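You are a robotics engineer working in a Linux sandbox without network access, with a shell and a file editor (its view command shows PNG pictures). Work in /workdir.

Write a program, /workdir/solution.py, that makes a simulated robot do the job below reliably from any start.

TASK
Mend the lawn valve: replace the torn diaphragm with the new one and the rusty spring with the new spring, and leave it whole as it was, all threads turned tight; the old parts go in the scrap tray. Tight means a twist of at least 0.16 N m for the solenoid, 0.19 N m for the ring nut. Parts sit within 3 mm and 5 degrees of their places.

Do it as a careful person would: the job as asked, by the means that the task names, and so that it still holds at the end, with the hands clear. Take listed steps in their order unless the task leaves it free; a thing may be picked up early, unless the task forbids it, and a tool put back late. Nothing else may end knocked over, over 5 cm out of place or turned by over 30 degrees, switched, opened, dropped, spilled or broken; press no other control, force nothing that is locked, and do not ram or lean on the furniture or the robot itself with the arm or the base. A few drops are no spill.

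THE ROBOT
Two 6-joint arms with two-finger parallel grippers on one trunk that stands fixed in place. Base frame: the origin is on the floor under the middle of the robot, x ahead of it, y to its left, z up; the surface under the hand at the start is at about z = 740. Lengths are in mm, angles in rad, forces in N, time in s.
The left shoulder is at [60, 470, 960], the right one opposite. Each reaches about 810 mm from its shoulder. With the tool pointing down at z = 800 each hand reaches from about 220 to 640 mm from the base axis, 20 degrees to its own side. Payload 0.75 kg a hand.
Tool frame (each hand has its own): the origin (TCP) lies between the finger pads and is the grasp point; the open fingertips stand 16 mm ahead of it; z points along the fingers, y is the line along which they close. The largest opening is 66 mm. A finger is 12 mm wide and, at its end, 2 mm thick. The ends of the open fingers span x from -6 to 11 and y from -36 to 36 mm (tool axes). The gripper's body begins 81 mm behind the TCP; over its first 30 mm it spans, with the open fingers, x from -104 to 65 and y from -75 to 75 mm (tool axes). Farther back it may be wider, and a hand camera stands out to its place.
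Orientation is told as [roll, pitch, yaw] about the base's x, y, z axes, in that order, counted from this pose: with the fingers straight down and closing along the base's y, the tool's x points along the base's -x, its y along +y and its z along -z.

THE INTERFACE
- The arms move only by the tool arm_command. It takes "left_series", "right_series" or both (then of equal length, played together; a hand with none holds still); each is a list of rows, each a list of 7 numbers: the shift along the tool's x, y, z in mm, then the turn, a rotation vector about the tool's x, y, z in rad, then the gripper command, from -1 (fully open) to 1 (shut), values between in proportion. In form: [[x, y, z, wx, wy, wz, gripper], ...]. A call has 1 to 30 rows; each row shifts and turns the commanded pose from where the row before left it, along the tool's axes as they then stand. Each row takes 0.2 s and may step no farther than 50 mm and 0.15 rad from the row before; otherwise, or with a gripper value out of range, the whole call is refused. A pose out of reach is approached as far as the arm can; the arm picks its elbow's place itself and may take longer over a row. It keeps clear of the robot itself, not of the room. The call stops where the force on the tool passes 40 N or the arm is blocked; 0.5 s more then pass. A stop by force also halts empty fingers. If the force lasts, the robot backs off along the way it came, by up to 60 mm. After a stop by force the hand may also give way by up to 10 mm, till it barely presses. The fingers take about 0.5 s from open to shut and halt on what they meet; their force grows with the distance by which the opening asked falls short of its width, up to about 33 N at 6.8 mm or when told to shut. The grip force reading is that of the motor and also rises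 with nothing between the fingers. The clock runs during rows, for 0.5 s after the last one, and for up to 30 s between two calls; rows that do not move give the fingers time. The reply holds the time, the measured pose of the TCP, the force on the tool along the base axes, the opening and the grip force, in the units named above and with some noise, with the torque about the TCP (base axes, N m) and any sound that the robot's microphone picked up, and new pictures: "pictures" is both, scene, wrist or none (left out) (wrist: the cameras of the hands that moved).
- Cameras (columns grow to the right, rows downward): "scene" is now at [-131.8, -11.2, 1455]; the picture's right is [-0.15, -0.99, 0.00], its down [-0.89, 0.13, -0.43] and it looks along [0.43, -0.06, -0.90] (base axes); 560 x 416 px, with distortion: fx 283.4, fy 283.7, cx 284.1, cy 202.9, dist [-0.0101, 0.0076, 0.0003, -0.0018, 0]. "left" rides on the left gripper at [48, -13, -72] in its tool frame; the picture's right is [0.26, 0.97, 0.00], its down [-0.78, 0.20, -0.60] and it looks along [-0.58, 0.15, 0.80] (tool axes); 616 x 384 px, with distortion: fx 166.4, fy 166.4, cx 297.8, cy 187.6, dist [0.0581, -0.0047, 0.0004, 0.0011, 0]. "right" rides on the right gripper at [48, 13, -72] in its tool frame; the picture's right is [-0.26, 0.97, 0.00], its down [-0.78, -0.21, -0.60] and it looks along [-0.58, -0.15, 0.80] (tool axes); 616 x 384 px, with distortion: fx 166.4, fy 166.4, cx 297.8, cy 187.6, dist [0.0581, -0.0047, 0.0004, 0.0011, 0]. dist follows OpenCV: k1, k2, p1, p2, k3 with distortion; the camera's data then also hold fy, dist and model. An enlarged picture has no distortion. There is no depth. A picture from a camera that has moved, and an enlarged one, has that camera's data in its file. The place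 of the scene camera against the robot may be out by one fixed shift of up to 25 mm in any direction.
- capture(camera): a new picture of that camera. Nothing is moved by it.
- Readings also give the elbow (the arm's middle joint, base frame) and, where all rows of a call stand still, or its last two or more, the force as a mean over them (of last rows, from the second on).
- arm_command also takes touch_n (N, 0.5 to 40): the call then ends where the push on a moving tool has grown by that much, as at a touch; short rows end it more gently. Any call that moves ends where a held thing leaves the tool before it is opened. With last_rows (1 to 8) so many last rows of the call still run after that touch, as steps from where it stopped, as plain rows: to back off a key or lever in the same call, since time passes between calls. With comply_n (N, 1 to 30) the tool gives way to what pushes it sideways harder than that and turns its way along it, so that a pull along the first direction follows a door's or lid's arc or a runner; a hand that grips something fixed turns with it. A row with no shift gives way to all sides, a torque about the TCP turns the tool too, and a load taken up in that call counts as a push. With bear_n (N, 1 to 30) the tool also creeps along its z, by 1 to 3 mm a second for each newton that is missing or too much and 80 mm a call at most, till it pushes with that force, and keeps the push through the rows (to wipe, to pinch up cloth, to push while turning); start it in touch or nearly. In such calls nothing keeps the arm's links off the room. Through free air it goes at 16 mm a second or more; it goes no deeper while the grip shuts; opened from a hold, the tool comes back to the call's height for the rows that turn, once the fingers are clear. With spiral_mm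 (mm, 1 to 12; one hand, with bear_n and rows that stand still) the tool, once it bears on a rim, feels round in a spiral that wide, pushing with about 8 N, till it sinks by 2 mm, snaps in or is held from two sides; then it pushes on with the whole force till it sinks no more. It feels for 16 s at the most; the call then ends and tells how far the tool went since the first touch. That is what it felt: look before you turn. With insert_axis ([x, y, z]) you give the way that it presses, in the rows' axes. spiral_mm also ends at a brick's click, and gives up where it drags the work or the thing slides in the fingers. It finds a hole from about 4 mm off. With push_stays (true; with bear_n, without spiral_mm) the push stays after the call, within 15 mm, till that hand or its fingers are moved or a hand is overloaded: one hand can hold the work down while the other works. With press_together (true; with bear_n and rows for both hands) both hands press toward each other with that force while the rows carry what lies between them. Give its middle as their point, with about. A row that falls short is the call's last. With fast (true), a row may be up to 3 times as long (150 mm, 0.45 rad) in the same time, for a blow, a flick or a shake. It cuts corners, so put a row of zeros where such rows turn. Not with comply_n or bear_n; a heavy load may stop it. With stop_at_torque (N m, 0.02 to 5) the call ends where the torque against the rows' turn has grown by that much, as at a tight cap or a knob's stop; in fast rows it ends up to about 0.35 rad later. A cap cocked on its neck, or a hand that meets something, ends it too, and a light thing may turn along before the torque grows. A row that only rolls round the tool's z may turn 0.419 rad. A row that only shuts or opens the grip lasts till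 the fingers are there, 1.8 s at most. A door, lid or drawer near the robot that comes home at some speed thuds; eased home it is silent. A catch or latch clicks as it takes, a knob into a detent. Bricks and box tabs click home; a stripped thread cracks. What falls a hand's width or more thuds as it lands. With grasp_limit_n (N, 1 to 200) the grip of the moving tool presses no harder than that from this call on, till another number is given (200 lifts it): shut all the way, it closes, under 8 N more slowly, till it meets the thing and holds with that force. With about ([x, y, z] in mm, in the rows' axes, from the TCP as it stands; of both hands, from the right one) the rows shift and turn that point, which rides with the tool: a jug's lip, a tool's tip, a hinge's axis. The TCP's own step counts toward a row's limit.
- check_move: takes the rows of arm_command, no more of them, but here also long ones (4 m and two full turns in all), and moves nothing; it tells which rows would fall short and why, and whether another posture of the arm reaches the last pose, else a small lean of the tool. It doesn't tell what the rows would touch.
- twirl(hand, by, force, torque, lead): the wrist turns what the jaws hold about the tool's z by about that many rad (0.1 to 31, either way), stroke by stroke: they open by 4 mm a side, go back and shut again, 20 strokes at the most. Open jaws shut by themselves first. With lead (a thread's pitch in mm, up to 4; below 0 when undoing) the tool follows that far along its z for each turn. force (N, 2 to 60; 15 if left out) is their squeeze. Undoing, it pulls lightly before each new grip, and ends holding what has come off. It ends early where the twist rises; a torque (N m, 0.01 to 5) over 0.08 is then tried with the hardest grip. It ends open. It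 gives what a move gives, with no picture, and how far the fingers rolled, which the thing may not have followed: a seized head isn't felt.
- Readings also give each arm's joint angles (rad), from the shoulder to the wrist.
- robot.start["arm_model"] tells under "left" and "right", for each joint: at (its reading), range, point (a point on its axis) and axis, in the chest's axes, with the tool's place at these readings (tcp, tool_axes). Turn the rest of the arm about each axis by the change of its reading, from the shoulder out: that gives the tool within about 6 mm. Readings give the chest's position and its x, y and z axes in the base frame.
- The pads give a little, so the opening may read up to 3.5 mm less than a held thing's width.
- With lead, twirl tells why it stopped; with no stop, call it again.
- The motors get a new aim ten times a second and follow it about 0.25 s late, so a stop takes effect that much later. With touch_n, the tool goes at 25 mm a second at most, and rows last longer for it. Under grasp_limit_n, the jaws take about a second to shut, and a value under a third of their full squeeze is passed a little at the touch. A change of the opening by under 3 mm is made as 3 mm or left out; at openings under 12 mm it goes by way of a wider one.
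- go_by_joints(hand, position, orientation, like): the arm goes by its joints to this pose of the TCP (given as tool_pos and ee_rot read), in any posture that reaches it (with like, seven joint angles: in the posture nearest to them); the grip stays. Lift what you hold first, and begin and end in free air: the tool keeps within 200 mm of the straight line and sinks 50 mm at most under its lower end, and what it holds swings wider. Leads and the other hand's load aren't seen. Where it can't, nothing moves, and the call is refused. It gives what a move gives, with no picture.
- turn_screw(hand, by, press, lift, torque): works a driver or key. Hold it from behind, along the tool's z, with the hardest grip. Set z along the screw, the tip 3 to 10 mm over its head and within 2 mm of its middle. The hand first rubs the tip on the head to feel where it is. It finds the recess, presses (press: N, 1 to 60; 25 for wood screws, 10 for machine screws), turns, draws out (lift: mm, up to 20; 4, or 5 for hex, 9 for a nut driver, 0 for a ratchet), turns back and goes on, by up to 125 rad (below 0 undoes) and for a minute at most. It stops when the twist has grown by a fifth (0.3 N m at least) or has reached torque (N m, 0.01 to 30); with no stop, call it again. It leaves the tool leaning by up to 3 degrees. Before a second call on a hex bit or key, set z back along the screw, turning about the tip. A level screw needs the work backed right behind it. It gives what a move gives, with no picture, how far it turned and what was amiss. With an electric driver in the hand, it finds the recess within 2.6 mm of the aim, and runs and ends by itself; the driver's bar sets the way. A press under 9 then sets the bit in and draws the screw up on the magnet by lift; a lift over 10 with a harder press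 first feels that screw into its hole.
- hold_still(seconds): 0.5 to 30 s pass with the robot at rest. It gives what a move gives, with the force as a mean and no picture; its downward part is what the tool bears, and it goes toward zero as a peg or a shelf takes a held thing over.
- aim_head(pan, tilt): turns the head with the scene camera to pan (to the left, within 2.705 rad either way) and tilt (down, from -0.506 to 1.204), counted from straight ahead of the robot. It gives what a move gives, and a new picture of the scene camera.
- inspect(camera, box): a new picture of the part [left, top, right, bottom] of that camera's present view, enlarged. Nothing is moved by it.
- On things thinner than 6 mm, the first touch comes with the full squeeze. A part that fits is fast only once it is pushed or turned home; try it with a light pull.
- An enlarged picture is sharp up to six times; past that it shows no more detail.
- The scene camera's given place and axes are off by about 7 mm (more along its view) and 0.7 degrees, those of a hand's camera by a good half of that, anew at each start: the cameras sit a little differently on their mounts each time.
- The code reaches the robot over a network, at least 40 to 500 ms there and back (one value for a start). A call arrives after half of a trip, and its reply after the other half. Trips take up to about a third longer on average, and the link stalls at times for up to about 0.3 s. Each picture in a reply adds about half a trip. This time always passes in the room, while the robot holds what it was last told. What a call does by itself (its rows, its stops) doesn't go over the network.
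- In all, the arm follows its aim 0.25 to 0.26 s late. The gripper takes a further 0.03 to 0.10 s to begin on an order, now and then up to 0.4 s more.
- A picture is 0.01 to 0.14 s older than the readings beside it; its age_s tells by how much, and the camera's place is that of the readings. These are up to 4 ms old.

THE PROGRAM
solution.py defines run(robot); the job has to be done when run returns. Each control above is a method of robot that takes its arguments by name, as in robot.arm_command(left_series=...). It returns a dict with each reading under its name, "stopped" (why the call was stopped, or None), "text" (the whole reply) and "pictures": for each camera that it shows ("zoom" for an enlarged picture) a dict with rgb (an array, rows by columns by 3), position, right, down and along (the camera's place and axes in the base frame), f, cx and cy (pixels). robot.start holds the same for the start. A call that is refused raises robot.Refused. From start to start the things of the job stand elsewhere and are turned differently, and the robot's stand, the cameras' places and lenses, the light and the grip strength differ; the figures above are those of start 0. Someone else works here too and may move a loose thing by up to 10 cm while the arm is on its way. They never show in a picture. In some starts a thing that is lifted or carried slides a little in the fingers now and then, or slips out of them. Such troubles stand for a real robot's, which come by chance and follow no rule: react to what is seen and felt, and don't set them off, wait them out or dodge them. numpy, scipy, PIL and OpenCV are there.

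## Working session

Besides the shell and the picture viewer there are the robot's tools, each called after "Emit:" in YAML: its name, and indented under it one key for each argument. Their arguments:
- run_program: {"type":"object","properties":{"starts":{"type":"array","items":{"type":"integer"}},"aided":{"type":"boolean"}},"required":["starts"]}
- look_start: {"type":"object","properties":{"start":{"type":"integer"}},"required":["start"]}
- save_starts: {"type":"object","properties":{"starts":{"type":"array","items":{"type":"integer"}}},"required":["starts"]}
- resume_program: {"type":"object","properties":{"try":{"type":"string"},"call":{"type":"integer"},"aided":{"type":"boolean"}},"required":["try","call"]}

Start 0 reads:
time: 0.0
left_tool_pos: [272.0, 99.9, 1066.8]
left_ee_rot: [0.018, 0.01, -0.004]
left_contact_force: [-0.8, 0.3, -0.1]
left_moment: [0.01, 0.02, -0.01]
left_gripper_width: 66.0
left_grip_force: 0.1
left_joint angles: [1.051, 0.251, 0.0, 1.216, 0.0, 1.695, 1.045]
left_elbow: [126.0, 355.0, 1235.9]
right_tool_pos: [353.5, -223.5, 1064.1]
right_ee_rot: [-0.014, 0.016, 0.002]
right_contact_force: [0.1, -0.4, -0.9]
right_moment: [-0.02, 0.01, 0.01]
right_gripper_width: 66.0
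right_grip_force: 0.0
right_joint angles: [0.698, 0.096, 0.0, 1.44, 0.0, 1.628, 0.696]
right_elbow: [127.1, -413.9, 1253.0]
chest position: [-0.0, -0.0, 960.1]
chest axes: [[1.0, -0.0002, 0.0], [0.0002, 1.0, 0.0], [0.0, 0.0, 1.0]]
head pan, tilt: [-0.148, 1.121]
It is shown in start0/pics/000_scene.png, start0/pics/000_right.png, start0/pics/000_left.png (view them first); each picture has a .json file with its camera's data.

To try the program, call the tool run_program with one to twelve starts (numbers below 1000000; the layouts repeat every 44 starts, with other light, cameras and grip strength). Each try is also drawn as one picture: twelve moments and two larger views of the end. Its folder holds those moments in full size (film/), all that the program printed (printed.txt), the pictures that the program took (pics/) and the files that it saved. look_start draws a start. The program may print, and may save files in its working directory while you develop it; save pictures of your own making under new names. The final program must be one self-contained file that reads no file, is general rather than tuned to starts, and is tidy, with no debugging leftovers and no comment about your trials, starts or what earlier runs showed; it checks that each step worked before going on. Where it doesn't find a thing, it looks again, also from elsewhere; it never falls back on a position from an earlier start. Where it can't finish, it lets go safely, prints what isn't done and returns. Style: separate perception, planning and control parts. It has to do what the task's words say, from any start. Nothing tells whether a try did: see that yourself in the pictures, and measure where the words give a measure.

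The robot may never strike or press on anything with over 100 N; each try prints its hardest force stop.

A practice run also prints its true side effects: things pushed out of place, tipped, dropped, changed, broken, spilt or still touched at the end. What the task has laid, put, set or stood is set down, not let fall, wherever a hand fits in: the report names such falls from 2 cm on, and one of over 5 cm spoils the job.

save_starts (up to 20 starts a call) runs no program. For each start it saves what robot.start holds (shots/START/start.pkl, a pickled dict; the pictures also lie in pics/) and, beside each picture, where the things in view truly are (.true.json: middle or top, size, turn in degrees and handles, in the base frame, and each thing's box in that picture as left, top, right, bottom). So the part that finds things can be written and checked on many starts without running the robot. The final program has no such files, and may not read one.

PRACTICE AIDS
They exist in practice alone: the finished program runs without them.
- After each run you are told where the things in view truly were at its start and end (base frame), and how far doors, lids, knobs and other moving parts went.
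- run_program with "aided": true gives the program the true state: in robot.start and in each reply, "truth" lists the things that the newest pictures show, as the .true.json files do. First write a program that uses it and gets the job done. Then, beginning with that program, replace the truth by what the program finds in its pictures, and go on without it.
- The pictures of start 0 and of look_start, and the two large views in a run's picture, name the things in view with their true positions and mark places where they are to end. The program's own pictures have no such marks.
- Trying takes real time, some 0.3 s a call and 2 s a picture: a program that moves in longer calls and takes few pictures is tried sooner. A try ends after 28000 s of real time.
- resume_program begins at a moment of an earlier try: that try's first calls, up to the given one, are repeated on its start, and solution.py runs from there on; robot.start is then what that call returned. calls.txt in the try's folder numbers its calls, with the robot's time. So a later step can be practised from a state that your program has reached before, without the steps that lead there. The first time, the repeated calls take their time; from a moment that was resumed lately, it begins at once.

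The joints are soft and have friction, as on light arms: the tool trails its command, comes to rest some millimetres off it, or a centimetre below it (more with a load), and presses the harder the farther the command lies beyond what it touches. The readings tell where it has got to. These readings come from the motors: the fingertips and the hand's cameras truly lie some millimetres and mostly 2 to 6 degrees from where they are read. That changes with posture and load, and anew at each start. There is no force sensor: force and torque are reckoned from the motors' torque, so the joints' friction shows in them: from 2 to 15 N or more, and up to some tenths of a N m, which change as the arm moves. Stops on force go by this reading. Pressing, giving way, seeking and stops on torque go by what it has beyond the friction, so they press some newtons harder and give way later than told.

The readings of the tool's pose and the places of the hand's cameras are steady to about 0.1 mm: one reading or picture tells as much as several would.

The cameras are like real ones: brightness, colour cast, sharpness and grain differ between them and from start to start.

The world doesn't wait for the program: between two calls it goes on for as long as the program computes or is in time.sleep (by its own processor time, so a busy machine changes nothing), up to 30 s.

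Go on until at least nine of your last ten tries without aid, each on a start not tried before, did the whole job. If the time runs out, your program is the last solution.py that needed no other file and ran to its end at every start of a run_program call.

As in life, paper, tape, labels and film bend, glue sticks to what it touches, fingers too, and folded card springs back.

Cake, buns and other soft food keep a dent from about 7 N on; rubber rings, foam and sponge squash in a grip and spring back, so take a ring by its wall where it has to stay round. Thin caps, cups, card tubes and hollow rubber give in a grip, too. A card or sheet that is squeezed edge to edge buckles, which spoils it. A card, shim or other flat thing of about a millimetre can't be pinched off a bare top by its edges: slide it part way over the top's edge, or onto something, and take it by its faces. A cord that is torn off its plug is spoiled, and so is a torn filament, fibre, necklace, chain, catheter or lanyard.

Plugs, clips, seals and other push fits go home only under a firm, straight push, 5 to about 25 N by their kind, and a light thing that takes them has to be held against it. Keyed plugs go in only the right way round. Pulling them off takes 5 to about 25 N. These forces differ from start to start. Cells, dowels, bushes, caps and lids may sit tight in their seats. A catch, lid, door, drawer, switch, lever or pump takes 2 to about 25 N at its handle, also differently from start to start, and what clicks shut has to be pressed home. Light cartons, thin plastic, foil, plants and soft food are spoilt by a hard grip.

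```bash
cd /workdir; ls -laR . | head -50; cat start0/pics/*.json; nproc; free -g; python3 -c "import cv2, numpy, scipy; print(cv2.__version__, numpy.__version__, scipy.__version__)"; python3 --version
```

```text
.:
total 16
drwxr-xr-x  4 agent agent 4096 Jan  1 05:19 .
drwxr-xr-x 22 root  root  4096 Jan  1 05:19 ..
drwxr-xr-x  2 agent agent 4096 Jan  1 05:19 pics
drwxr-xr-x  3 agent agent 4096 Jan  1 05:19 start0

./pics:
total 8
drwxr-xr-x 2 agent agent 4096 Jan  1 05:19 .
drwxr-xr-x 4 agent agent 4096 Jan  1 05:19 ..

./start0:
total 12
drwxr-xr-x 3 agent agent 4096 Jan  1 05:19 .
drwxr-xr-x 4 agent agent 4096 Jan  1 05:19 ..
drwxr-xr-x 2 agent agent 4096 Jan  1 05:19 pics

./start0/pics:
total 1040
drwxr-xr-x 2 agent agent   4096 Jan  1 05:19 .
drwxr-xr-x 3 agent agent   4096 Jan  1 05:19 ..
-rw-r--r-- 1 agent agent    271 Jan  1  1970 000_left.json
-rw-r--r-- 1 agent agent 379330 Jan  1  1970 000_left.png
-rw-r--r-- 1 agent agent    275 Jan  1  1970 000_right.json
-rw-r--r-- 1 agent agent 353301 Jan  1  1970 000_right.png
-rw-r--r-- 1 agent agent    277 Jan  1  1970 000_scene.json
-rw-r--r-- 1 agent agent 305712 Jan  1  1970 000_scene.png
{"position": [224.9, 87.1, 1140.0], "right": [-0.2536, 0.9671, 0.0193], "down": [0.782, 0.1933, 0.5925], "along": [0.5693, 0.1653, -0.8052], "f": 166.4, "cx": 297.8, "cy": 187.6, "fy": 166.4, "dist": [0.0581, -0.0047, 0.0004, 0.0011, 0], "model": "radial", "age_s": 0.03}{"position": [305.8, -210.0, 1136.5], "right": [0.2529, 0.9674, -0.0171], "down": [0.785, -0.1949, 0.588], "along": [0.5655, -0.1621, -0.8086], "f": 166.4, "cx": 297.8, "cy": 187.6, "fy": 166.4, "dist": [0.0581, -0.0047, 0.0004, 0.0011, 0], "model": "radial", "age_s": 0.039}{"position": [-131.8, -11.2, 1455.0], "right": [-0.1483, -0.9889, 0.0], "down": [-0.8905, 0.1335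, -0.4349], "along": [0.4301, -0.0645, -0.9005], "f": 283.4, "cx": 284.1, "cy": 202.9, "fy": 283.7, "dist": [-0.0101, 0.0076, 0.0003, -0.0018, 0], "model": "radial", "age_s": 0.017}2
               total        used        free      shared  buff/cache   available
Mem:               3           0           3           0           0           3
Swap:              0           0           0
4.12.0 2.3.5 1.16.1
Python 3.13.15
```

View /workdir/start0/pics/000_scene.png

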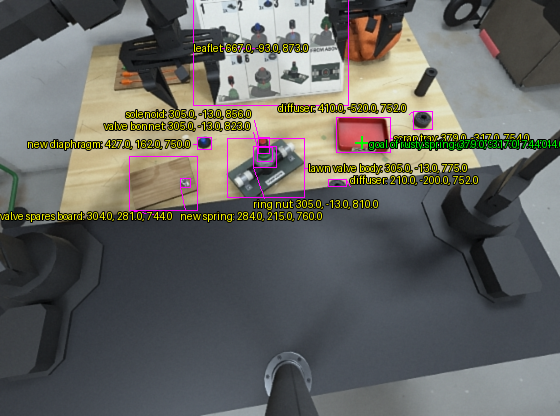

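View /workdir/start0/pics/000_right.png

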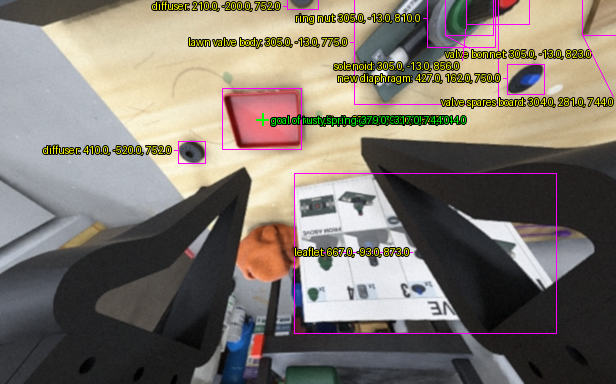

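View /workdir/start0/pics/000_left.png

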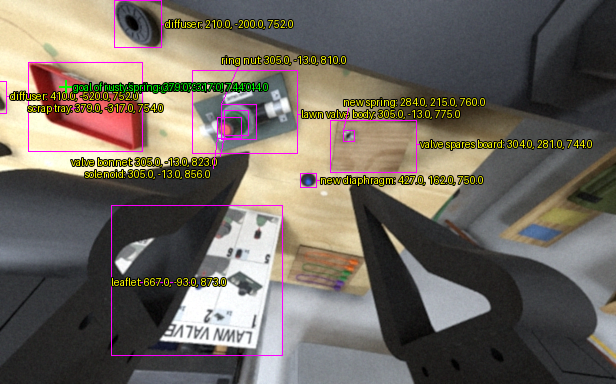

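Emit:
save_starts:
  starts: [0,1,2,3,4,5,6,7,8,9,10,11,12,13,14,15,16,17,18,19]

```text
shots/0: start.pkl, pics/000_scene.true.json, pics/000_right.true.json, pics/000_left.true.json
shots/1: start.pkl, pics/000_scene.true.json, pics/000_right.true.json, pics/000_left.true.json
shots/2: start.pkl, pics/000_scene.true.json, pics/000_right.true.json, pics/000_left.true.json
shots/3: start.pkl, pics/000_scene.true.json, pics/000_right.true.json, pics/000_left.true.json
shots/4: start.pkl, pics/000_scene.true.json, pics/000_right.true.json, pics/000_left.true.json
shots/5: start.pkl, pics/000_scene.true.json, pics/000_right.true.json, pics/000_left.true.json
shots/6: start.pkl, pics/000_scene.true.json, pics/000_right.true.json, pics/000_left.true.json
shots/7: start.pkl, pics/000_scene.true.json, pics/000_right.true.json, pics/000_left.true.json
shots/8: start.pkl, pics/000_scene.true.json, pics/000_right.true.json, pics/000_left.true.json
shots/9: start.pkl, pics/000_scene.true.json, pics/000_right.true.json, pics/000_left.true.json
shots/10: start.pkl, pics/000_scene.true.json, pics/000_right.true.json, pics/000_left.true.json
shots/11: start.pkl, pics/000_scene.true.json, pics/000_right.true.json, pics/000_left.true.json
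shots/12: start.pkl, pics/000_scene.true.json, pics/000_right.true.json, pics/000_left.true.json
shots/13: start.pkl, pics/000_scene.true.json, pics/000_right.true.json, pics/000_left.true.json
shots/14: start.pkl, pics/000_scene.true.json, pics/000_right.true.json, pics/000_left.true.json
shots/15: start.pkl, pics/000_scene.true.json, pics/000_right.true.json, pics/000_left.true.json
shots/16: start.pkl, pics/000_scene.true.json, pics/000_right.true.json, pics/000_left.true.json
shots/17: start.pkl, pics/000_scene.true.json, pics/000_right.true.json, pics/000_left.true.json
shots/18: start.pkl, pics/000_scene.true.json, pics/000_right.true.json, pics/000_left.true.json
shots/19: start.pkl, pics/000_scene.true.json, pics/000_right.true.json, pics/000_left.true.json
```

Emit:
look_start:
  start: 1

```text
time: 0.0
left_tool_pos: [327.4, 134.4, 991.0]
left_ee_rot: [0.018, 0.012, -0.002]
left_contact_force: [0.5, -0.3, 0.0]
left_moment: [0.0, 0.01, -0.02]
left_gripper_width: 66.0
left_grip_force: 0.0
left_joint angles: [0.899, 0.267, 0.0, 1.447, 0.0, 1.449, 0.895]
left_elbow: [145.0, 363.0, 1234.0]
right_tool_pos: [327.2, -131.6, 991.0]
right_ee_rot: [-0.017, 0.012, 0.003]
right_contact_force: [0.2, 0.3, 0.0]
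right_moment: [0.0, 0.02, 0.0]
right_gripper_width: 66.0
right_grip_force: 0.1
right_joint angles: [0.902, 0.274, 0.0, 1.438, 0.0, 1.452, 0.897]
right_elbow: [146.2, -361.1, 1233.1]
chest position: [-0.1, -0.1, 960.1]
chest axes: [[1.0, -0.0002, 0.0], [0.0002, 1.0, 0.0], [0.0, 0.0, 1.0]]
head pan, tilt: [-0.183, 0.74]
pictures: runs/002_start1/pics/000_scene.png, runs/002_start1/pics/000_right.png, runs/002_start1/pics/000_left.png
```

```bash
cd /workdir; cat shots/0/pics/000_scene.true.json; echo; python3 -c "
import pickle
s=pickle.load(open('shots/0/start.pkl','rb'))
for k,v in s.items():
    if k!='pictures': print(k, ':', v)
for k,v in s['pictures'].items():
    print(k, {a:(b if a!='rgb' else b.shape) for a,b in v.items()})
"
```

```text
{"time_s": 0.0, "things": [{"name": "lawn valve body", "centre": [305.0, -13.0, 775.0], "size": [200.0, 110.0, 70.0], "yaw": -59.0, "tilt": 0, "foot_top_z": [740.0, 810.0], "box": [227, 138, 304, 197]}, {"name": "new diaphragm", "centre": [427.0, 162.0, 750.0], "size": [44.0, 44.0, 19.0], "yaw": 12.0, "tilt": 0, "foot_top_z": [740.0, 759.0], "box": [197, 137, 211, 149]}, {"name": "new spring", "centre": [284.0, 215.0, 760.0], "size": [20.0, 19.0, 23.0], "yaw": -118.0, "tilt": 0, "foot_top_z": [749.0, 772.0], "box": [180, 178, 190, 187]}, {"name": "valve bonnet", "centre": [305.0, -13.0, 823.0], "size": [49.0, 49.0, 38.0], "yaw": -59.0, "tilt": 0, "foot_top_z": [804.0, 842.0], "box": [257, 147, 272, 161]}, {"name": "solenoid", "centre": [305.0, -13.0, 856.0], "size": [28.0, 28.0, 43.0], "yaw": -59.0, "tilt": 0, "foot_top_z": [834.0, 877.0], "box": [258, 137, 269, 153]}, {"name": "ring nut", "centre": [305.0, -13.0, 810.0], "size": [60.0, 60.0, 20.0], "yaw": -59.0, "tilt": 0, "foot_top_z": [800.0, 820.0], "box": [253, 146, 276, 167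]}, {"name": "scrap", "top": [379.0, -317.0, 744.0], "size": [144.0, 104.0], "yaw": -100.0}, {"name": "scrap tray", "centre": [379.0, -317.0, 754.0], "size": [150.0, 110.0, 28.0], "yaw": -100.0, "tilt": 0, "foot_top_z": [740.0, 768.0], "box": [336, 117, 390, 152]}, {"name": "diffuser", "centre": [210.0, -200.0, 752.0], "size": [51.0, 51.0, 24.0], "yaw": -79.0, "tilt": 0, "foot_top_z": [740.0, 764.0], "box": [328, 179, 346, 186]}, {"name": "valve spares board", "centre": [304.0, 281.0, 744.0], "size": [170.0, 120.0, 9.0], "yaw": -77.0, "tilt": 0, "foot_top_z": [740.0, 749.0], "box": [129, 156, 197, 210]}, {"name": "leaflet", "centre": [667.0, -93.0, 873.0], "size": [420.0, 193.0, 265.0], "yaw": -90.0, "tilt": 0, "foot_top_z": [740.0, 1005.0], "box": [193, -12, 348, 105]}, {"name": "diffuser", "centre": [410.0, -520.0, 752.0], "size": [51.0, 51.0, 24.0], "yaw": -4.0, "tilt": 0, "foot_top_z": [740.0, 764.0], "box": [413, 111, 432, 129]}]}
stopped : None
text : time: 0.0
left_tool_pos: [272.0, 99.9, 1066.8]
left_ee_rot: [0.018, 0.01, -0.004]
left_contact_force: [-0.8, 0.3, -0.1]
left_moment: [0.01, 0.02, -0.01]
left_gripper_width: 66.0
left_grip_force: 0.1
left_joint angles: [1.051, 0.251, 0.0, 1.216, 0.0, 1.695, 1.045]
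left_elbow: [126.0, 355.0, 1235.9]
right_tool_pos: [353.5, -223.5, 1064.1]
right_ee_rot: [-0.014, 0.016, 0.002]
right_contact_force: [0.1, -0.4, -0.9]
right_moment: [-0.02, 0.01, 0.01]
right_gripper_width: 66.0
right_grip_force: 0.0
right_joint angles: [0.698, 0.096, 0.0, 1.44, 0.0, 1.628, 0.696]
right_elbow: [127.1, -413.9, 1253.0]
chest position: [-0.0, -0.0, 960.1]
chest axes: [[1.0, -0.0002, 0.0], [0.0002, 1.0, 0.0], [0.0, 0.0, 1.0]]
head pan, tilt: [-0.148, 1.121]
time : 0.0
left_tool_pos : [272.0, 99.9, 1066.8]
left_ee_rot : [0.018, 0.01, -0.004]
left_contact_force : [-0.8, 0.3, -0.1]
left_moment : [0.01, 0.02, -0.01]
left_gripper_width : 66.0
left_grip_force : 0.1
left_joint angles : [1.051, 0.251, 0.0, 1.216, 0.0, 1.695, 1.045]
left_elbow : [126.0, 355.0, 1235.9]
right_tool_pos : [353.5, -223.5, 1064.1]
right_ee_rot : [-0.014, 0.016, 0.002]
right_contact_force : [0.1, -0.4, -0.9]
right_moment : [-0.02, 0.01, 0.01]
right_gripper_width : 66.0
right_grip_force : 0.0
right_joint angles : [0.698, 0.096, 0.0, 1.44, 0.0, 1.628, 0.696]
right_elbow : [127.1, -413.9, 1253.0]
chest position : [-0.0, -0.0, 960.1]
chest axes : [[1.0, -0.0002, 0.0], [0.0002, 1.0, 0.0], [0.0, 0.0, 1.0]]
head pan, tilt : [-0.148, 1.121]
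arm_model : {'left': {'at': [1.05051, 0.2515, 0.00017, 1.21667, 0.0007, 1.69402, 1.04563], 'range': [[-3.05433, 3.05433], [-1.81514, 1.22173], [0.0, 0.0], [0.03491, 3.10669], [-3.05433, 3.05433], [-1.8326, 2.19911], [-3.05433, 3.05433]], 'point': [[60.0, 470.0, -48.1], [60.0, 470.0, 0.0], [60.0, 470.0, 0.0], [125.8, 355.2, 275.7], [224.7, 182.6, 296.2], [274.2, 96.2, 306.4], [273.0, 98.1, 201.7]], 'axis': [[0.0, 0.0, -1.0], [0.8677, 0.4971, 0.0], [0.0, 0.0, 0.0], [0.8677, 0.4971, 0.0], [-0.4945, 0.8631, -0.1023], [0.8677, 0.4971, -0.0007], [0.0108, -0.0176, 0.9998]], 'slides': [False, False, False, False, False, False, False], 'tcp': [272.1, 99.8, 106.7], 'tool_axes': [[-0.9999, 0.0041, 0.0101], [0.0043, 0.9998, 0.0175], [-0.01, 0.0176, -0.9998]]}, 'right': {'at': [0.69831, 0.09529, 0.0, 1.43972, -0.00017, 1.62769, 0.69604], 'range': [[-3.05433, 3.05433], [-1.81514, 1.22173], [0.0, 0.0], [0.03491, 3.10669], [-3.05433, 3.05433], [-1.8326, 2.19911], [-3.05433, 3.05433]], 'point': [[60.0, -470.0, -48.0], [60.0, -470.0, 0.0], [60.0, -470.0, 0.0], [127.3, -413.5, 293.0], [280.4, -285.0, 300.1], [356.9, -220.8, 303.7], [355.2, -222.2, 198.9]], 'axis': [[0.0, 0.0, 1.0], [-0.6429, 0.766, 0.0], [0.0, 0.0, 0.0], [-0.6429, 0.766, 0.0], [0.7655, 0.6425, 0.0357], [-0.6429, 0.766, -0.0002], [-0.0161, -0.0137, -0.9998]], 'slides': [False, False, False, False, False, False, False], 'tcp': [353.8, -223.5, 104.0], 'tool_axes': [[-0.9999, -0.0013, 0.0153], [-0.0015, 0.9999, -0.0137], [-0.0153, -0.0137, -0.9998]]}}
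scene {'position': array([-131.8,  -11.2, 1455. ]), 'right': array([-0.1483, -0.9889,  0.    ]), 'down': array([-0.8905,  0.1335, -0.4349]), 'along': array([ 0.4301, -0.0645, -0.9005]), 'f': 283.4, 'cx': 284.1, 'cy': 202.9, 'fy': 283.7, 'dist': array([-0.0101,  0.0076,  0.0003, -0.0018,  0.    ]), 'model': 'radial', 'age_s': 0.017, 'rgb': (416, 560, 3)}
right {'position': array([ 305.8, -210. , 1136.5]), 'right': array([ 0.2529,  0.9674, -0.0171]), 'down': array([ 0.785 , -0.1949,  0.588 ]), 'along': array([ 0.5655, -0.1621, -0.8086]), 'f': 166.4, 'cx': 297.8, 'cy': 187.6, 'fy': 166.4, 'dist': array([ 0.0581, -0.0047,  0.0004,  0.0011,  0.    ]), 'model': 'radial', 'age_s': 0.039, 'rgb': (384, 616, 3)}
left {'position': array([ 224.9,   87.1, 1140. ]), 'right': array([-0.2536,  0.9671,  0.0193]), 'down': array([0.782 , 0.1933, 0.5925]), 'along': array([ 0.5693,  0.1653, -0.8052]), 'f': 166.4, 'cx': 297.8, 'cy': 187.6, 'fy': 166.4, 'dist': array([ 0.0581, -0.0047,  0.0004,  0.0011,  0.    ]), 'model': 'radial', 'age_s': 0.03, 'rgb': (384, 616, 3)}
```

View /workdir/runs/002_start1/pics/000_scene.png

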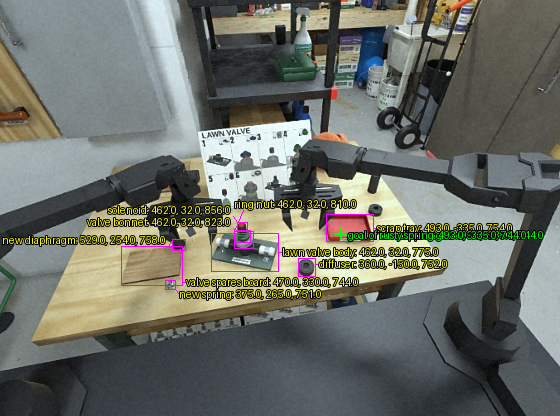

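```bash
cd /workdir; cat > tools_list.py <<'EOF'
import json,glob,pickle,sys,os
for s in sorted(int(d) for d in os.listdir('shots')):
    th={}
    for c in ('scene','left','right'):
        for t in json.load(open(f'shots/{s}/pics/000_{c}.true.json'))['things']:
            key=t['name']+(str(t.get('centre')) if t['name']=='diffuser' else '')
            th[key]=t
    st=pickle.load(open(f'shots/{s}/start.pkl','rb'))
    print('==',s, 'L',st['left_tool_pos'],'R',st['right_tool_pos'],'cam',st['pictures']['scene']['position'], st['text'].split('\n')[-1], st['chest position'])
    for k,t in sorted(th.items()):
        if t['name']=='scrap': continue
        print('   ',t['name'],t.get('centre'),t['size'],t['yaw'],t.get('tilt'),t.get('foot_top_z'))
EOF
python3 tools_list.py
```

```text
== 0 L [272.0, 99.9, 1066.8] R [353.5, -223.5, 1064.1] cam [-131.8  -11.2 1455. ] head pan, tilt: [-0.148, 1.121] [-0.0, -0.0, 960.1]
    diffuser [210.0, -200.0, 752.0] [51.0, 51.0, 24.0] -79.0 0 [740.0, 764.0]
    diffuser [410.0, -520.0, 752.0] [51.0, 51.0, 24.0] -4.0 0 [740.0, 764.0]
    lawn valve body [305.0, -13.0, 775.0] [200.0, 110.0, 70.0] -59.0 0 [740.0, 810.0]
    leaflet [667.0, -93.0, 873.0] [420.0, 193.0, 265.0] -90.0 0 [740.0, 1005.0]
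    new diaphragm [427.0, 162.0, 750.0] [44.0, 44.0, 19.0] 12.0 0 [740.0, 759.0]
    new spring [284.0, 215.0, 760.0] [20.0, 19.0, 23.0] -118.0 0 [749.0, 772.0]
    ring nut [305.0, -13.0, 810.0] [60.0, 60.0, 20.0] -59.0 0 [800.0, 820.0]
    scrap tray [379.0, -317.0, 754.0] [150.0, 110.0, 28.0] -100.0 0 [740.0, 768.0]
    solenoid [305.0, -13.0, 856.0] [28.0, 28.0, 43.0] -59.0 0 [834.0, 877.0]
    valve bonnet [305.0, -13.0, 823.0] [49.0, 49.0, 38.0] -59.0 0 [804.0, 842.0]
    valve spares board [304.0, 281.0, 744.0] [170.0, 120.0, 9.0] -77.0 0 [740.0, 749.0]
== 1 L [327.4, 134.4, 991.0] R [327.2, -131.6, 991.0] cam [-101.   -19.7 1490.4] head pan, tilt: [-0.183, 0.74] [-0.1, -0.1, 960.1]
    diffuser [360.0, -150.0, 752.0] [51.0, 51.0, 24.0] -79.0 0 [740.0, 764.0]
    lawn valve body [462.0, 32.0, 775.0] [200.0, 110.0, 70.0] -113.0 0 [740.0, 810.0]
    new diaphragm [529.0, 254.0, 758.0] [44.0, 44.0, 19.0] -5.0 0 [749.0, 768.0]
    new spring [375.0, 265.0, 751.0] [20.0, 19.0, 23.0] -139.0 0 [740.0, 763.0]
    ring nut [462.0, 32.0, 810.0] [60.0, 60.0, 20.0] -113.0 0 [800.0, 820.0]
    scrap tray [493.0, -335.0, 754.0] [150.0, 110.0, 28.0] -101.0 0 [740.0, 768.0]
    solenoid [462.0, 32.0, 856.0] [28.0, 28.0, 43.0] -113.0 0 [834.0, 877.0]
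    valve bonnet [462.0, 32.0, 823.0] [49.0, 49.0, 38.0] -113.0 0 [804.0, 842.0]
    valve spares board [470.0, 330.0, 744.0] [170.0, 120.0, 9.0] -90.0 0 [740.0, 749.0]
== 2 L [298.7, 189.8, 1101.2] R [336.0, -107.3, 1014.2] cam [-109.1   29.7 1481.9] head pan, tilt: [0.295, 0.82] [0.1, 0.1, 960.1]
    diffuser [310.0, -50.0, 752.0] [51.0, 51.0, 24.0] -79.0 0 [740.0, 764.0]
    diffuser [510.0, -370.0, 752.0] [51.0, 51.0, 24.0] -4.0 0 [740.0, 764.0]
    lawn valve body [473.0, 95.0, 775.0] [200.0, 110.0, 70.0] -94.0 0 [740.0, 810.0]
    new diaphragm [308.0, 468.0, 750.0] [44.0, 44.0, 19.0] -89.0 0 [740.0, 759.0]
    new spring [420.0, 295.0, 760.0] [20.0, 19.0, 23.0] -155.0 0 [749.0, 772.0]
    ring nut [473.0, 95.0, 810.0] [60.0, 60.0, 20.0] -94.0 0 [800.0, 820.0]
    scrap tray [375.0, -191.0, 754.0] [150.0, 110.0, 28.0] -123.0 0 [740.0, 768.0]
    solenoid [473.0, 95.0, 856.0] [28.0, 28.0, 43.0] -94.0 0 [834.0, 877.0]
    valve bonnet [473.0, 95.0, 823.0] [49.0, 49.0, 38.0] -94.0 0 [804.0, 842.0]
    valve spares board [382.0, 376.0, 744.0] [170.0, 120.0, 9.0] -102.0 0 [740.0, 749.0]
== 3 L [366.8, 200.8, 991.7] R [378.2, -176.9, 990.1] cam [-112.7    2.9 1471.9] head pan, tilt: [0.031, 0.923] [-0.1, 0.0, 959.9]
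    carbon mini cartridge [530.0, -510.0, 783.0] [38.0, 38.0, 86.0] 10.0 0 [740.0, 826.0]
    diffuser [210.0, -150.0, 752.0] [51.0, 51.0, 24.0] -79.0 0 [740.0, 764.0]
    diffuser [410.0, -470.0, 752.0] [51.0, 51.0, 24.0] -4.0 0 [740.0, 764.0]
    lawn valve body [316.0, 8.0, 775.0] [200.0, 110.0, 70.0] -75.0 0 [740.0, 810.0]
    leaflet [639.0, 4.0, 873.0] [420.0, 193.0, 265.0] -93.0 0 [740.0, 1005.0]
    new spring [238.0, 366.0, 760.0] [20.0, 19.0, 23.0] -33.0 0 [749.0, 772.0]
    ring nut [316.0, 8.0, 810.0] [60.0, 60.0, 20.0] -75.0 0 [800.0, 820.0]
    scrap tray [275.0, -297.0, 754.0] [150.0, 110.0, 28.0] -68.0 0 [740.0, 768.0]
    solenoid [316.0, 8.0, 856.0] [28.0, 28.0, 43.0] -75.0 0 [834.0, 877.0]
    valve bonnet [316.0, 8.0, 823.0] [49.0, 49.0, 38.0] -75.0 0 [804.0, 842.0]
    valve spares board [265.0, 288.0, 744.0] [170.0, 120.0, 9.0] -100.0 0 [740.0, 749.0]
== 4 L [322.2, 267.6, 1104.4] R [349.6, -38.3, 988.7] cam [-1.2190e+02  1.1000e+00  1.4625e+03] head pan, tilt: [0.012, 1.028] [0.2, -0.2, 960.2]
    diffuser [360.0, -50.0, 752.0] [51.0, 51.0, 24.0] -79.0 0 [740.0, 764.0]
    lawn valve body [462.0, 132.0, 775.0] [200.0, 110.0, 70.0] -73.0 0 [740.0, 810.0]
    new diaphragm [434.0, 478.0, 758.0] [44.0, 44.0, 19.0] 131.0 0 [749.0, 768.0]
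    new spring [365.0, 413.0, 760.0] [20.0, 19.0, 23.0] 127.0 0 [749.0, 772.0]
    ring nut [462.0, 132.0, 810.0] [60.0, 60.0, 20.0] -73.0 0 [800.0, 820.0]
    scrap tray [517.0, -158.0, 754.0] [150.0, 110.0, 28.0] -127.0 0 [740.0, 768.0]
    solenoid [462.0, 132.0, 856.0] [28.0, 28.0, 43.0] -73.0 0 [834.0, 877.0]
    valve bonnet [462.0, 132.0, 823.0] [49.0, 49.0, 38.0] -73.0 0 [804.0, 842.0]
    valve spares board [421.0, 405.0, 744.0] [170.0, 120.0, 9.0] -59.0 0 [740.0, 749.0]
== 5 L [426.2, 390.4, 1026.2] R [287.3, 15.2, 988.8] cam [-130.5   14.9 1456.4] head pan, tilt: [0.192, 1.103] [-0.1, -0.1, 959.9]
    diffuser [210.0, 0.0, 752.0] [51.0, 51.0, 24.0] -79.0 0 [740.0, 764.0]
    diffuser [410.0, -320.0, 752.0] [51.0, 51.0, 24.0] -4.0 0 [740.0, 764.0]
    lawn valve body [350.0, 146.0, 775.0] [200.0, 110.0, 70.0] -80.0 0 [740.0, 810.0]
    leaflet [664.0, 152.0, 873.0] [420.0, 193.0, 265.0] -93.0 0 [740.0, 1005.0]
    new diaphragm [304.0, 478.0, 755.0] [44.0, 44.0, 19.0] 145.0 15 [737.0, 772.0]
    new spring [283.0, 398.0, 751.0] [20.0, 19.0, 23.0] 26.0 0 [740.0, 763.0]Traceback (most recent call last):
  File "/workdir/tools_list.py", line 12, in <module>
    print('   ',t['name'],t.get('centre'),t['size'],t['yaw'],t.get('tilt'),t.get('foot_top_z'))
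                                          ~^^^^^^^^
KeyError: 'size'
```

Emit:
save_starts:
  starts: [20,21,22,23,24,25,26,27,28,29,30,31,32,33,34,35,36,37,38,39]

```text
shots/20: start.pkl, pics/000_scene.true.json, pics/000_right.true.json, pics/000_left.true.json
shots/21: start.pkl, pics/000_scene.true.json, pics/000_right.true.json, pics/000_left.true.json
shots/22: start.pkl, pics/000_scene.true.json, pics/000_right.true.json, pics/000_left.true.json
shots/23: start.pkl, pics/000_scene.true.json, pics/000_right.true.json, pics/000_left.true.json
shots/24: start.pkl, pics/000_scene.true.json, pics/000_right.true.json, pics/000_left.true.json
shots/25: start.pkl, pics/000_scene.true.json, pics/000_right.true.json, pics/000_left.true.json
shots/26: start.pkl, pics/000_scene.true.json, pics/000_right.true.json, pics/000_left.true.json
shots/27: start.pkl, pics/000_scene.true.json, pics/000_right.true.json, pics/000_left.true.json
shots/28: start.pkl, pics/000_scene.true.json, pics/000_right.true.json, pics/000_left.true.json
shots/29: start.pkl, pics/000_scene.true.json, pics/000_right.true.json, pics/000_left.true.json
shots/30: start.pkl, pics/000_scene.true.json, pics/000_right.true.json, pics/000_left.true.json
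shots/31: start.pkl, pics/000_scene.true.json, pics/000_right.true.json, pics/000_left.true.json
shots/32: start.pkl, pics/000_scene.true.json, pics/000_right.true.json, pics/000_left.true.json
shots/33: start.pkl, pics/000_scene.true.json, pics/000_right.true.json, pics/000_left.true.json
shots/34: start.pkl, pics/000_scene.true.json, pics/000_right.true.json, pics/000_left.true.json
shots/35: start.pkl, pics/000_scene.true.json, pics/000_right.true.json, pics/000_left.true.json
shots/36: start.pkl, pics/000_scene.true.json, pics/000_right.true.json, pics/000_left.true.json
shots/37: start.pkl, pics/000_scene.true.json, pics/000_right.true.json, pics/000_left.true.json
shots/38: start.pkl, pics/000_scene.true.json, pics/000_right.true.json, pics/000_left.true.json
shots/39: start.pkl, pics/000_scene.true.json, pics/000_right.true.json, pics/000_left.true.json
```

Emit:
save_starts:
  starts: [40,41,42,43,44,45,46,47]

```text
shots/40: start.pkl, pics/000_scene.true.json, pics/000_right.true.json, pics/000_left.true.json
shots/41: start.pkl, pics/000_scene.true.json, pics/000_right.true.json, pics/000_left.true.json
shots/42: start.pkl, pics/000_scene.true.json, pics/000_right.true.json, pics/000_left.true.json
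shots/43: start.pkl, pics/000_scene.true.json, pics/000_right.true.json, pics/000_left.true.json
shots/44: start.pkl, pics/000_scene.true.json, pics/000_right.true.json, pics/000_left.true.json
shots/45: start.pkl, pics/000_scene.true.json, pics/000_right.true.json, pics/000_left.true.json
shots/46: start.pkl, pics/000_scene.true.json, pics/000_right.true.json, pics/000_left.true.json
shots/47: start.pkl, pics/000_scene.true.json, pics/000_right.true.json, pics/000_left.true.json
```

```bash
cd /workdir; cat > tools_list.py <<'EOF'
import json,glob,pickle,sys,os
short={'lawn valve body':'V','new diaphragm':'D','new spring':'S','scrap tray':'T','valve spares board':'B','leaflet':'L'}
others={}
for s in sorted(int(d) for d in os.listdir('shots')):
    th={}
    for c in ('scene','left','right'):
        for t in json.load(open(f'shots/{s}/pics/000_{c}.true.json'))['things']:
            key=t['name']+(str(t.get('centre')) if t['name']=='diffuser' else '')
            th[key]=t
    st=pickle.load(open(f'shots/{s}/start.pkl','rb'))
    line=f'{s:2d} '
    for n,k in short.items():
        t=th.get(n)
        if t: line+=f"{k}({t['centre'][0]:.0f},{t['centre'][1]:.0f},{t['foot_top_z'][0]:.0f} y{t['yaw']:.0f}"+(f" t{t['tilt']}" if t['tilt'] else '')+') '
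    for k,t in th.items():
        if t['name'] not in short and t['name'] not in('scrap','ring nut','solenoid','valve bonnet'):
            others.setdefault(t['name'],[]).append((s,t))
    print(line)
for k,v in others.items(): print(k,len(v),v[0])
EOF
python3 tools_list.py
```

```text
 0 V(305,-13,740 y-59) D(427,162,740 y12) S(284,215,749 y-118) T(379,-317,740 y-100) B(304,281,740 y-77) L(667,-93,740 y-90) 
 1 V(462,32,740 y-113) D(529,254,749 y-5) S(375,265,740 y-139) T(493,-335,740 y-101) B(470,330,740 y-90) 
 2 V(473,95,740 y-94) D(308,468,740 y-89) S(420,295,749 y-155) T(375,-191,740 y-123) B(382,376,740 y-102) 
 3 V(316,8,740 y-75) S(238,366,749 y-33) T(275,-297,740 y-68) B(265,288,740 y-100) L(639,4,740 y-93) 
 4 V(462,132,740 y-73) D(434,478,749 y131) S(365,413,749 y127) T(517,-158,740 y-127) B(421,405,740 y-59) 
 5 V(350,146,740 y-80) D(304,478,737 y145 t15) S(283,398,740 y26) T(318,-189,740 y-87) B(368,533,740 y-77) L(664,152,740 y-93) 
 6 V(432,106,740 y-40) D(478,333,740 y54) S(486,416,740 y35) T(345,-267,740 y-116) B(321,415,740 y-74) L(719,42,740 y-98) 
 7 V(362,227,740 y-157) D(367,380,749 y-90) S(382,471,749 y-21) T(286,-185,740 y-76) B(328,456,740 y-79) L(705,144,740 y-85) 
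 8 V(299,20,740 y-93) D(242,335,749 y-1) S(438,305,740 y49) T(354,-303,740 y-58) B(304,347,740 y-99) 
 9 V(313,13,740 y-81) D(443,291,739 y175 t24) S(486,177,740 y122) T(356,-357,740 y-96) B(377,294,740 y-93) L(711,-73,740 y-83) 
10 V(407,-16,740 y-86) D(480,249,740 y-92) S(489,392,740 y33) T(294,-274,740 y-110) B(379,421,740 y-107) L(690,24,740 y-91) 
11 V(364,81,740 y-130) D(453,272,736 y-144 t22) S(400,244,740 y-168 t90) T(332,-247,740 y-76) B(376,351,740 y-82) L(694,46,740 y-82) 
12 V(371,191,740 y-20) D(274,350,737 y20 t17) S(363,376,749 y-129) T(294,-230,740 y-54) B(315,442,740 y-97) L(629,79,740 y-98) 
13 V(383,137,740 y-87) D(508,315,738 y57 t14) S(378,338,749 y4) T(342,-200,740 y-109) B(444,403,740 y-100) L(739,112,740 y-75) 
14 V(344,134,740 y-9) D(258,281,740 y-57) S(438,275,740 y-64) T(377,-255,740 y-66) B(338,418,740 y-113) L(630,50,740 y-101) 
15 V(403,5,740 y-129) D(358,161,738 y-121 t17) S(352,227,749 y11) T(347,-398,740 y-84) B(329,272,740 y-108) L(685,-56,740 y-89) 
16 V(462,34,740 y-116) D(542,377,740 y-16) S(309,251,749 y14) T(343,-279,740 y-83) B(389,296,740 y-113) 
17 V(485,79,740 y-97) D(231,251,749 y74) S(301,88,740 y171) T(638,-253,740 y-33) B(215,202,740 y-31) 
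18 V(488,102,740 y-81) D(241,330,739 y-96 t16) S(505,338,740 y-38) T(387,-218,740 y-52) B(351,365,740 y-122) 
19 V(382,22,740 y-61) D(437,318,740 y82) S(254,238,749 y-151) T(367,-333,740 y-68) B(291,304,740 y-98) L(645,-27,740 y-89) 
20 V(375,76,740 y-54) D(288,427,749 y-143) S(379,388,740 y33) T(354,-221,740 y-56) B(242,394,740 y-82) L(643,107,740 y-79) 
21 V(482,200,740 y-72) D(445,387,749 y-66) S(531,444,749 y-28) T(423,-154,740 y-58) B(505,462,740 y-96) 
22 V(418,20,740 y-105) D(301,282,740 y56) S(474,300,749 y100) T(471,-256,740 y-117) B(448,296,740 y-85) 
23 V(430,-32,740 y-89) D(436,313,749 y-171) S(338,324,740 y-89) T(361,-345,740 y-57) B(459,328,740 y-86) L(752,5,740 y-95) 
24 V(450,124,740 y-79) D(437,350,749 y46) S(539,323,737 y-123 t90) T(479,-247,740 y-117) B(459,359,740 y-125) 
25 V(424,84,740 y-143) D(435,243,740 y-5) S(285,248,740 y56) T(430,-255,740 y-70) B(349,423,740 y-102) 
26 V(357,-49,740 y-153) D(317,274,749 y-38) S(392,217,749 y-34) T(346,-392,740 y-90) B(355,252,740 y-90) L(690,-109,740 y-88) 
27 V(434,-55,740 y-125) D(304,343,749 y-121) S(490,212,740 y-29) T(372,-290,740 y-94) B(348,289,740 y-64) 
28 V(349,121,740 y-109) D(377,309,739 y-41 t15) S(448,404,740 y2) T(275,-276,740 y-88) B(269,358,740 y-56) L(655,51,740 y-100) 
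29 V(462,27,740 y-81) D(460,309,749 y-12) S(372,393,740 y-10) T(499,-333,740 y-75) 
30 V(488,124,740 y-32) D(496,350,737 y95 t20) S(357,394,737 y71 t90) T(383,-281,740 y-77) B(454,434,740 y-111) L(752,43,740 y-89) 
31 V(414,37,740 y-123) D(231,259,740 y96) S(262,381,740 y118) T(430,-242,740 y-92) B(389,317,740 y-107) L(687,71,740 y-90) 
32 V(386,67,740 y-40) D(279,413,738 y-126 t19) S(388,297,740 y-140) T(369,-185,740 y-52) B(346,442,740 y-52) L(653,83,740 y-91) 
33 V(303,41,740 y-96) D(251,325,740 y137) S(300,212,740 y-22) T(425,-317,740 y-110) B(401,371,740 y-82) L(681,-4,740 y-99) 
34 V(457,96,740 y-74) D(266,253,740 y-19) S(366,424,749 y120) T(410,-215,740 y-63) B(361,407,740 y-62) L(707,20,740 y-85) 
35 V(447,-93,740 y-134) D(265,273,749 y83) S(322,279,749 y-157) T(423,-314,740 y-99) B(320,275,740 y-77) L(704,-31,740 y-94) 
36 V(481,78,740 y-45) D(546,255,740 y-104) S(327,289,740 y-73) T(403,-339,740 y-86) B(435,318,740 y-87) 
37 V(447,24,740 y-76) D(301,373,749 y-37) S(512,476,740 y164) T(417,-231,740 y-101) B(337,374,740 y-108) L(755,77,740 y-89) 
38 V(436,87,740 y-54) D(394,292,749 y-95) S(517,332,740 y85) T(381,-310,740 y-55) B(380,352,740 y-85) 
39 V(286,91,740 y-131) D(432,434,738 y29 t13) S(354,347,749 y-9) T(328,-267,740 y-116) B(336,425,740 y-118) L(637,42,740 y-110) 
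40 V(349,203,740 y-88) D(317,504,749 y-14) S(446,468,740 y6) T(316,-183,740 y-68) B(289,477,740 y-72) 
41 V(445,47,740 y-109) D(366,384,749 y-80) S(317,293,749 y30) T(272,-255,740 y-99) B(333,376,740 y-100) L(706,31,740 y-78) 
42 V(311,101,740 y-134) D(252,375,749 y10) S(317,242,749 y13) T(378,-275,740 y-112) B(309,323,740 y-91) L(672,5,740 y-73) 
43 V(435,-9,740 y-114) D(463,148,740 y155) S(547,402,740 y-123) T(378,-384,740 y-90) B(470,280,740 y-90) 
44 V(305,-13,740 y-59) D(427,162,740 y12) S(284,215,749 y-118) T(379,-317,740 y-100) B(304,281,740 y-77) L(667,-93,740 y-90) 
45 V(462,32,740 y-113) D(529,254,749 y-5) S(375,265,740 y-139) T(493,-335,740 y-101) 
46 V(473,95,740 y-94) D(308,468,740 y-89) S(420,295,749 y-155) T(375,-191,740 y-123) B(382,376,740 y-102) 
47 V(316,8,740 y-75) D(196,267,736 y123 t25) S(238,366,749 y-33) T(275,-297,740 y-68) B(265,288,740 y-100) L(639,4,740 y-93) 
diffuser 72 (0, {'name': 'diffuser', 'centre': [210.0, -200.0, 752.0], 'size': [51.0, 51.0, 24.0], 'yaw': -79.0, 'tilt': 0, 'foot_top_z': [740.0, 764.0], 'box': [287, -10, 318, 9]})
carbon mini cartridge 3 (3, {'name': 'carbon mini cartridge', 'centre': [530.0, -510.0, 783.0], 'size': [38.0, 38.0, 86.0], 'yaw': 10.0, 'tilt': 0, 'foot_top_z': [740.0, 826.0], 'box': [147, 184, 190, 217]})
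orange lead 6 (5, {'name': 'orange lead', 'centre': [722.0, 512.0, 752.0], 'corners': [[735.0, 440.0, 751.0], [740.0, 593.0, 755.0], [704.0, 593.0, 755.0], [710.0, 442.0, 751.0]], 'top_z': 756.0})
orange plug 4 (5, {'name': 'orange plug', 'centre': [704.0, 613.0, 755.0], 'size': [13.0, 13.0, 44.0], 'yaw': -139.0, 'tilt': 90, 'foot_top_z': [749.0, 762.0]})
green lead 1 (32, {'name': 'green lead', 'centre': [790.0, 463.0, 752.0], 'corners': [[802.0, 398.0, 751.0], [808.0, 543.0, 755.0], [772.0, 543.0, 755.0], [777.0, 397.0, 751.0]], 'top_z': 756.0, 'box': [578, 207, 613, 220]})
```

```bash
cd /workdir; mkdir -p view; cat > solution.py <<'EOF'
import numpy as np, pickle
from PIL import Image
def run(robot):
    s = robot.start
    tr = {t['name']: t for t in s['truth']} if isinstance(s.get('truth'), list) else s.get('truth')
    print(type(s.get('truth')))
    print(s.get('truth'))
    def insp(name, box):
        r = robot.inspect(camera='scene', box=box)
        p = r['pictures']['zoom']
        print(name, {k:(v if k!='rgb' else v.shape) for k,v in p.items()})
        Image.fromarray(p['rgb']).save(f'z_{name}.png')
    insp('valve', [220,115,310,200])
    insp('valve2', [245,130,290,175])
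    insp('spares', [125,125,220,215])
    r = robot.aim_head(pan=-0.1, tilt=0.7)
    print(r['text'])
    r = robot.arm_command(right_series=[[20,-45,0,0,0,0,-1]]*5, left_series=[[0,45,0,0,0,0,-1]]*5, pictures='both')
    print(r['text'])
    print(r.get('truth'))
    box=[t['box'] for t in r['truth'] if t['name']=='leaflet'][0] if isinstance(r['truth'],list) else None
    print(box)
    if box:
        l,t,rr,b=box
        insp('leaf', box)
        mx,my=(l+rr)//2,(t+b)//2
        insp('leaf1',[l,t,mx+5,my+5]); insp('leaf2',[mx-5,t,rr,my+5]); insp('leaf3',[l,my-5,mx+5,b]); insp('leaf4',[mx-5,my-5,rr,b])
EOF
```

```text
(no output)
```

Emit:
run_program:
  starts: [0]
  aided: true

```text
start 0: the program crashed; ended at 7 s after 5 calls; force stops 0; side effects: none; picture: runs/005_start0/film.png
truly, at the start (base frame, mm): lawn valve body middle [305.0, -13.0, 775.0], turned -59.0 degrees; new diaphragm middle [427.0, 162.0, 750.0], turned 12.0 degrees; new spring middle [284.0, 215.0, 760.0], turned -118.0 degrees; valve bonnet middle [305.0, -13.0, 823.0], turned -59.0 degrees; solenoid middle [305.0, -13.0, 856.0], turned -59.0 degrees; ring nut middle [305.0, -13.0, 810.0], turned -59.0 degrees; scrap top [379.0, -317.0, 744.0], turned -100.0 degrees; scrap tray middle [379.0, -317.0, 754.0], turned -100.0 degrees; diffuser middle [210.0, -200.0, 752.0], turned -79.0 degrees; valve spares board middle [304.0, 281.0, 744.0], turned -77.0 degrees; leaflet middle [667.0, -93.0, 873.0], turned -90.0 degrees; diffuser middle [410.0, -520.0, 752.0], turned -4.0 degrees
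truly, at the end (base frame, mm): lawn valve body middle [305.0, -13.0, 775.0], turned -59.0 degrees; new diaphragm middle [427.0, 162.0, 750.0], turned 12.0 degrees; new spring middle [284.0, 215.0, 760.0], turned -118.0 degrees; valve bonnet middle [305.0, -13.0, 823.0], turned -59.0 degrees; solenoid middle [305.0, -13.0, 856.0], turned -59.0 degrees; ring nut middle [305.0, -13.0, 810.0], turned -59.0 degrees; scrap top [379.0, -317.0, 744.0], turned -100.0 degrees; valve spares board middle [304.0, 281.0, 744.0], turned -77.0 degrees; diffuser middle [410.0, -520.0, 752.0], turned -4.0 degrees; scrap tray middle [379.0, -317.0, 754.0], turned -100.0 degrees; diffuser middle [210.0, -200.0, 752.0], turned -79.0 degrees; carbon mini cartridge middle [530.0, -560.0, 783.0], turned 10.0 degrees
0.12, -0.534, 0.0, 2.039, 0.0, 1.642, 0.12]
right_elbow: [-41.0, -481.9, 1249.0]
left joints allow a turn about the tool's z of: [3.665, -2.443]
right joints allow a turn about the tool's z of: [2.793, -3.142]
chest position: [-0.0, -0.0, 960.1]
chest axes: [[1.0, 0.0, 0.0], [0.0, 1.0, 0.0], [0.0, 0.0, 1.0]]
head pan, tilt: [-0.099, 0.698]
[{'name': 'lawn valve body', 'centre': [305.0, -13.0, 775.0], 'size': [200.0, 110.0, 70.0], 'yaw': -59.0, 'tilt': 0, 'foot_top_z': [740.0, 810.0]}, {'name': 'new diaphragm', 'centre': [427.0, 162.0, 750.0], 'size': [44.0, 44.0, 19.0], 'yaw': 12.0, 'tilt': 0, 'foot_top_z': [740.0, 759.0]}, {'name': 'new spring', 'centre': [284.0, 215.0, 760.0], 'size': [20.0, 19.0, 23.0], 'yaw': -118.0, 'tilt': 0, 'foot_top_z': [749.0, 772.0]}, {'name': 'valve bonnet', 'centre': [305.0, -13.0, 823.0], 'size': [49.0, 49.0, 38.0], 'yaw': -59.0, 'tilt': 0, 'foot_top_z': [804.0, 842.0]}, {'name': 'solenoid', 'centre': [305.0, -13.0, 856.0], 'size': [28.0, 28.0, 43.0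], 'yaw': -59.0, 'tilt': 0, 'foot_top_z': [834.0, 877.0]}, {'name': 'ring nut', 'centre': [305.0, -13.0, 810.0], 'size': [60.0, 60.0, 20.0], 'yaw': -59.0, 'tilt': 0, 'foot_top_z': [800.0, 820.0]}, {'name': 'scrap', 'top': [379.0, -317.0, 744.0], 'size': [144.0, 104.0], 'yaw': -100.0}, {'name': 'valve spares board', 'centre': [304.0, 281.0, 744.0], 'size': [170.0, 120.0, 9.0], 'yaw': -77.0, 'tilt': 0, 'foot_top_z': [740.0, 749.0]}, {'name': 'diffuser', 'centre': [410.0, -520.0, 752.0], 'size': [51.0, 51.0, 24.0], 'yaw': -4.0, 'tilt': 0, 'foot_top_z': [740.0, 764.0]}, {'name': 'scrap tray', 'centre': [379.0, -317.0, 754.0], 'size': [150.0, 110.0, 28.0], 'yaw': -100.0, 'tilt': 0, 'foot_top_z': [740.0, 768.0]}, {'name': 'diffuser', 'centre': [210.0, -200.0, 752.0], 'size': [51.0, 51.0, 24.0], 'yaw': -79.0, 'tilt': 0, 'foot_top_z': [740.0, 764.0]}, {'name': 'carbon mini cartridge', 'centre': [530.0, -560.0, 783.0], 'size': [38.0, 38.0, 86.0], 'yaw': 10.0, 'tilt': 0, 'foot_top_z': [740.0, 826.0]}]
Traceback (most recent call last):
  File "solution.py", line 21, in run
    box=[t['box'] for t in r['truth'] if t['name']=='leaflet'][0] if isinstance(r['truth'],list) else None
        ~~~~~~~~~~~~~~~~~~~~~~~~~~~~~~~~~~~~~~~~~~~~~~~~~~~~~~^^^
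IndexError: list index out of range
```

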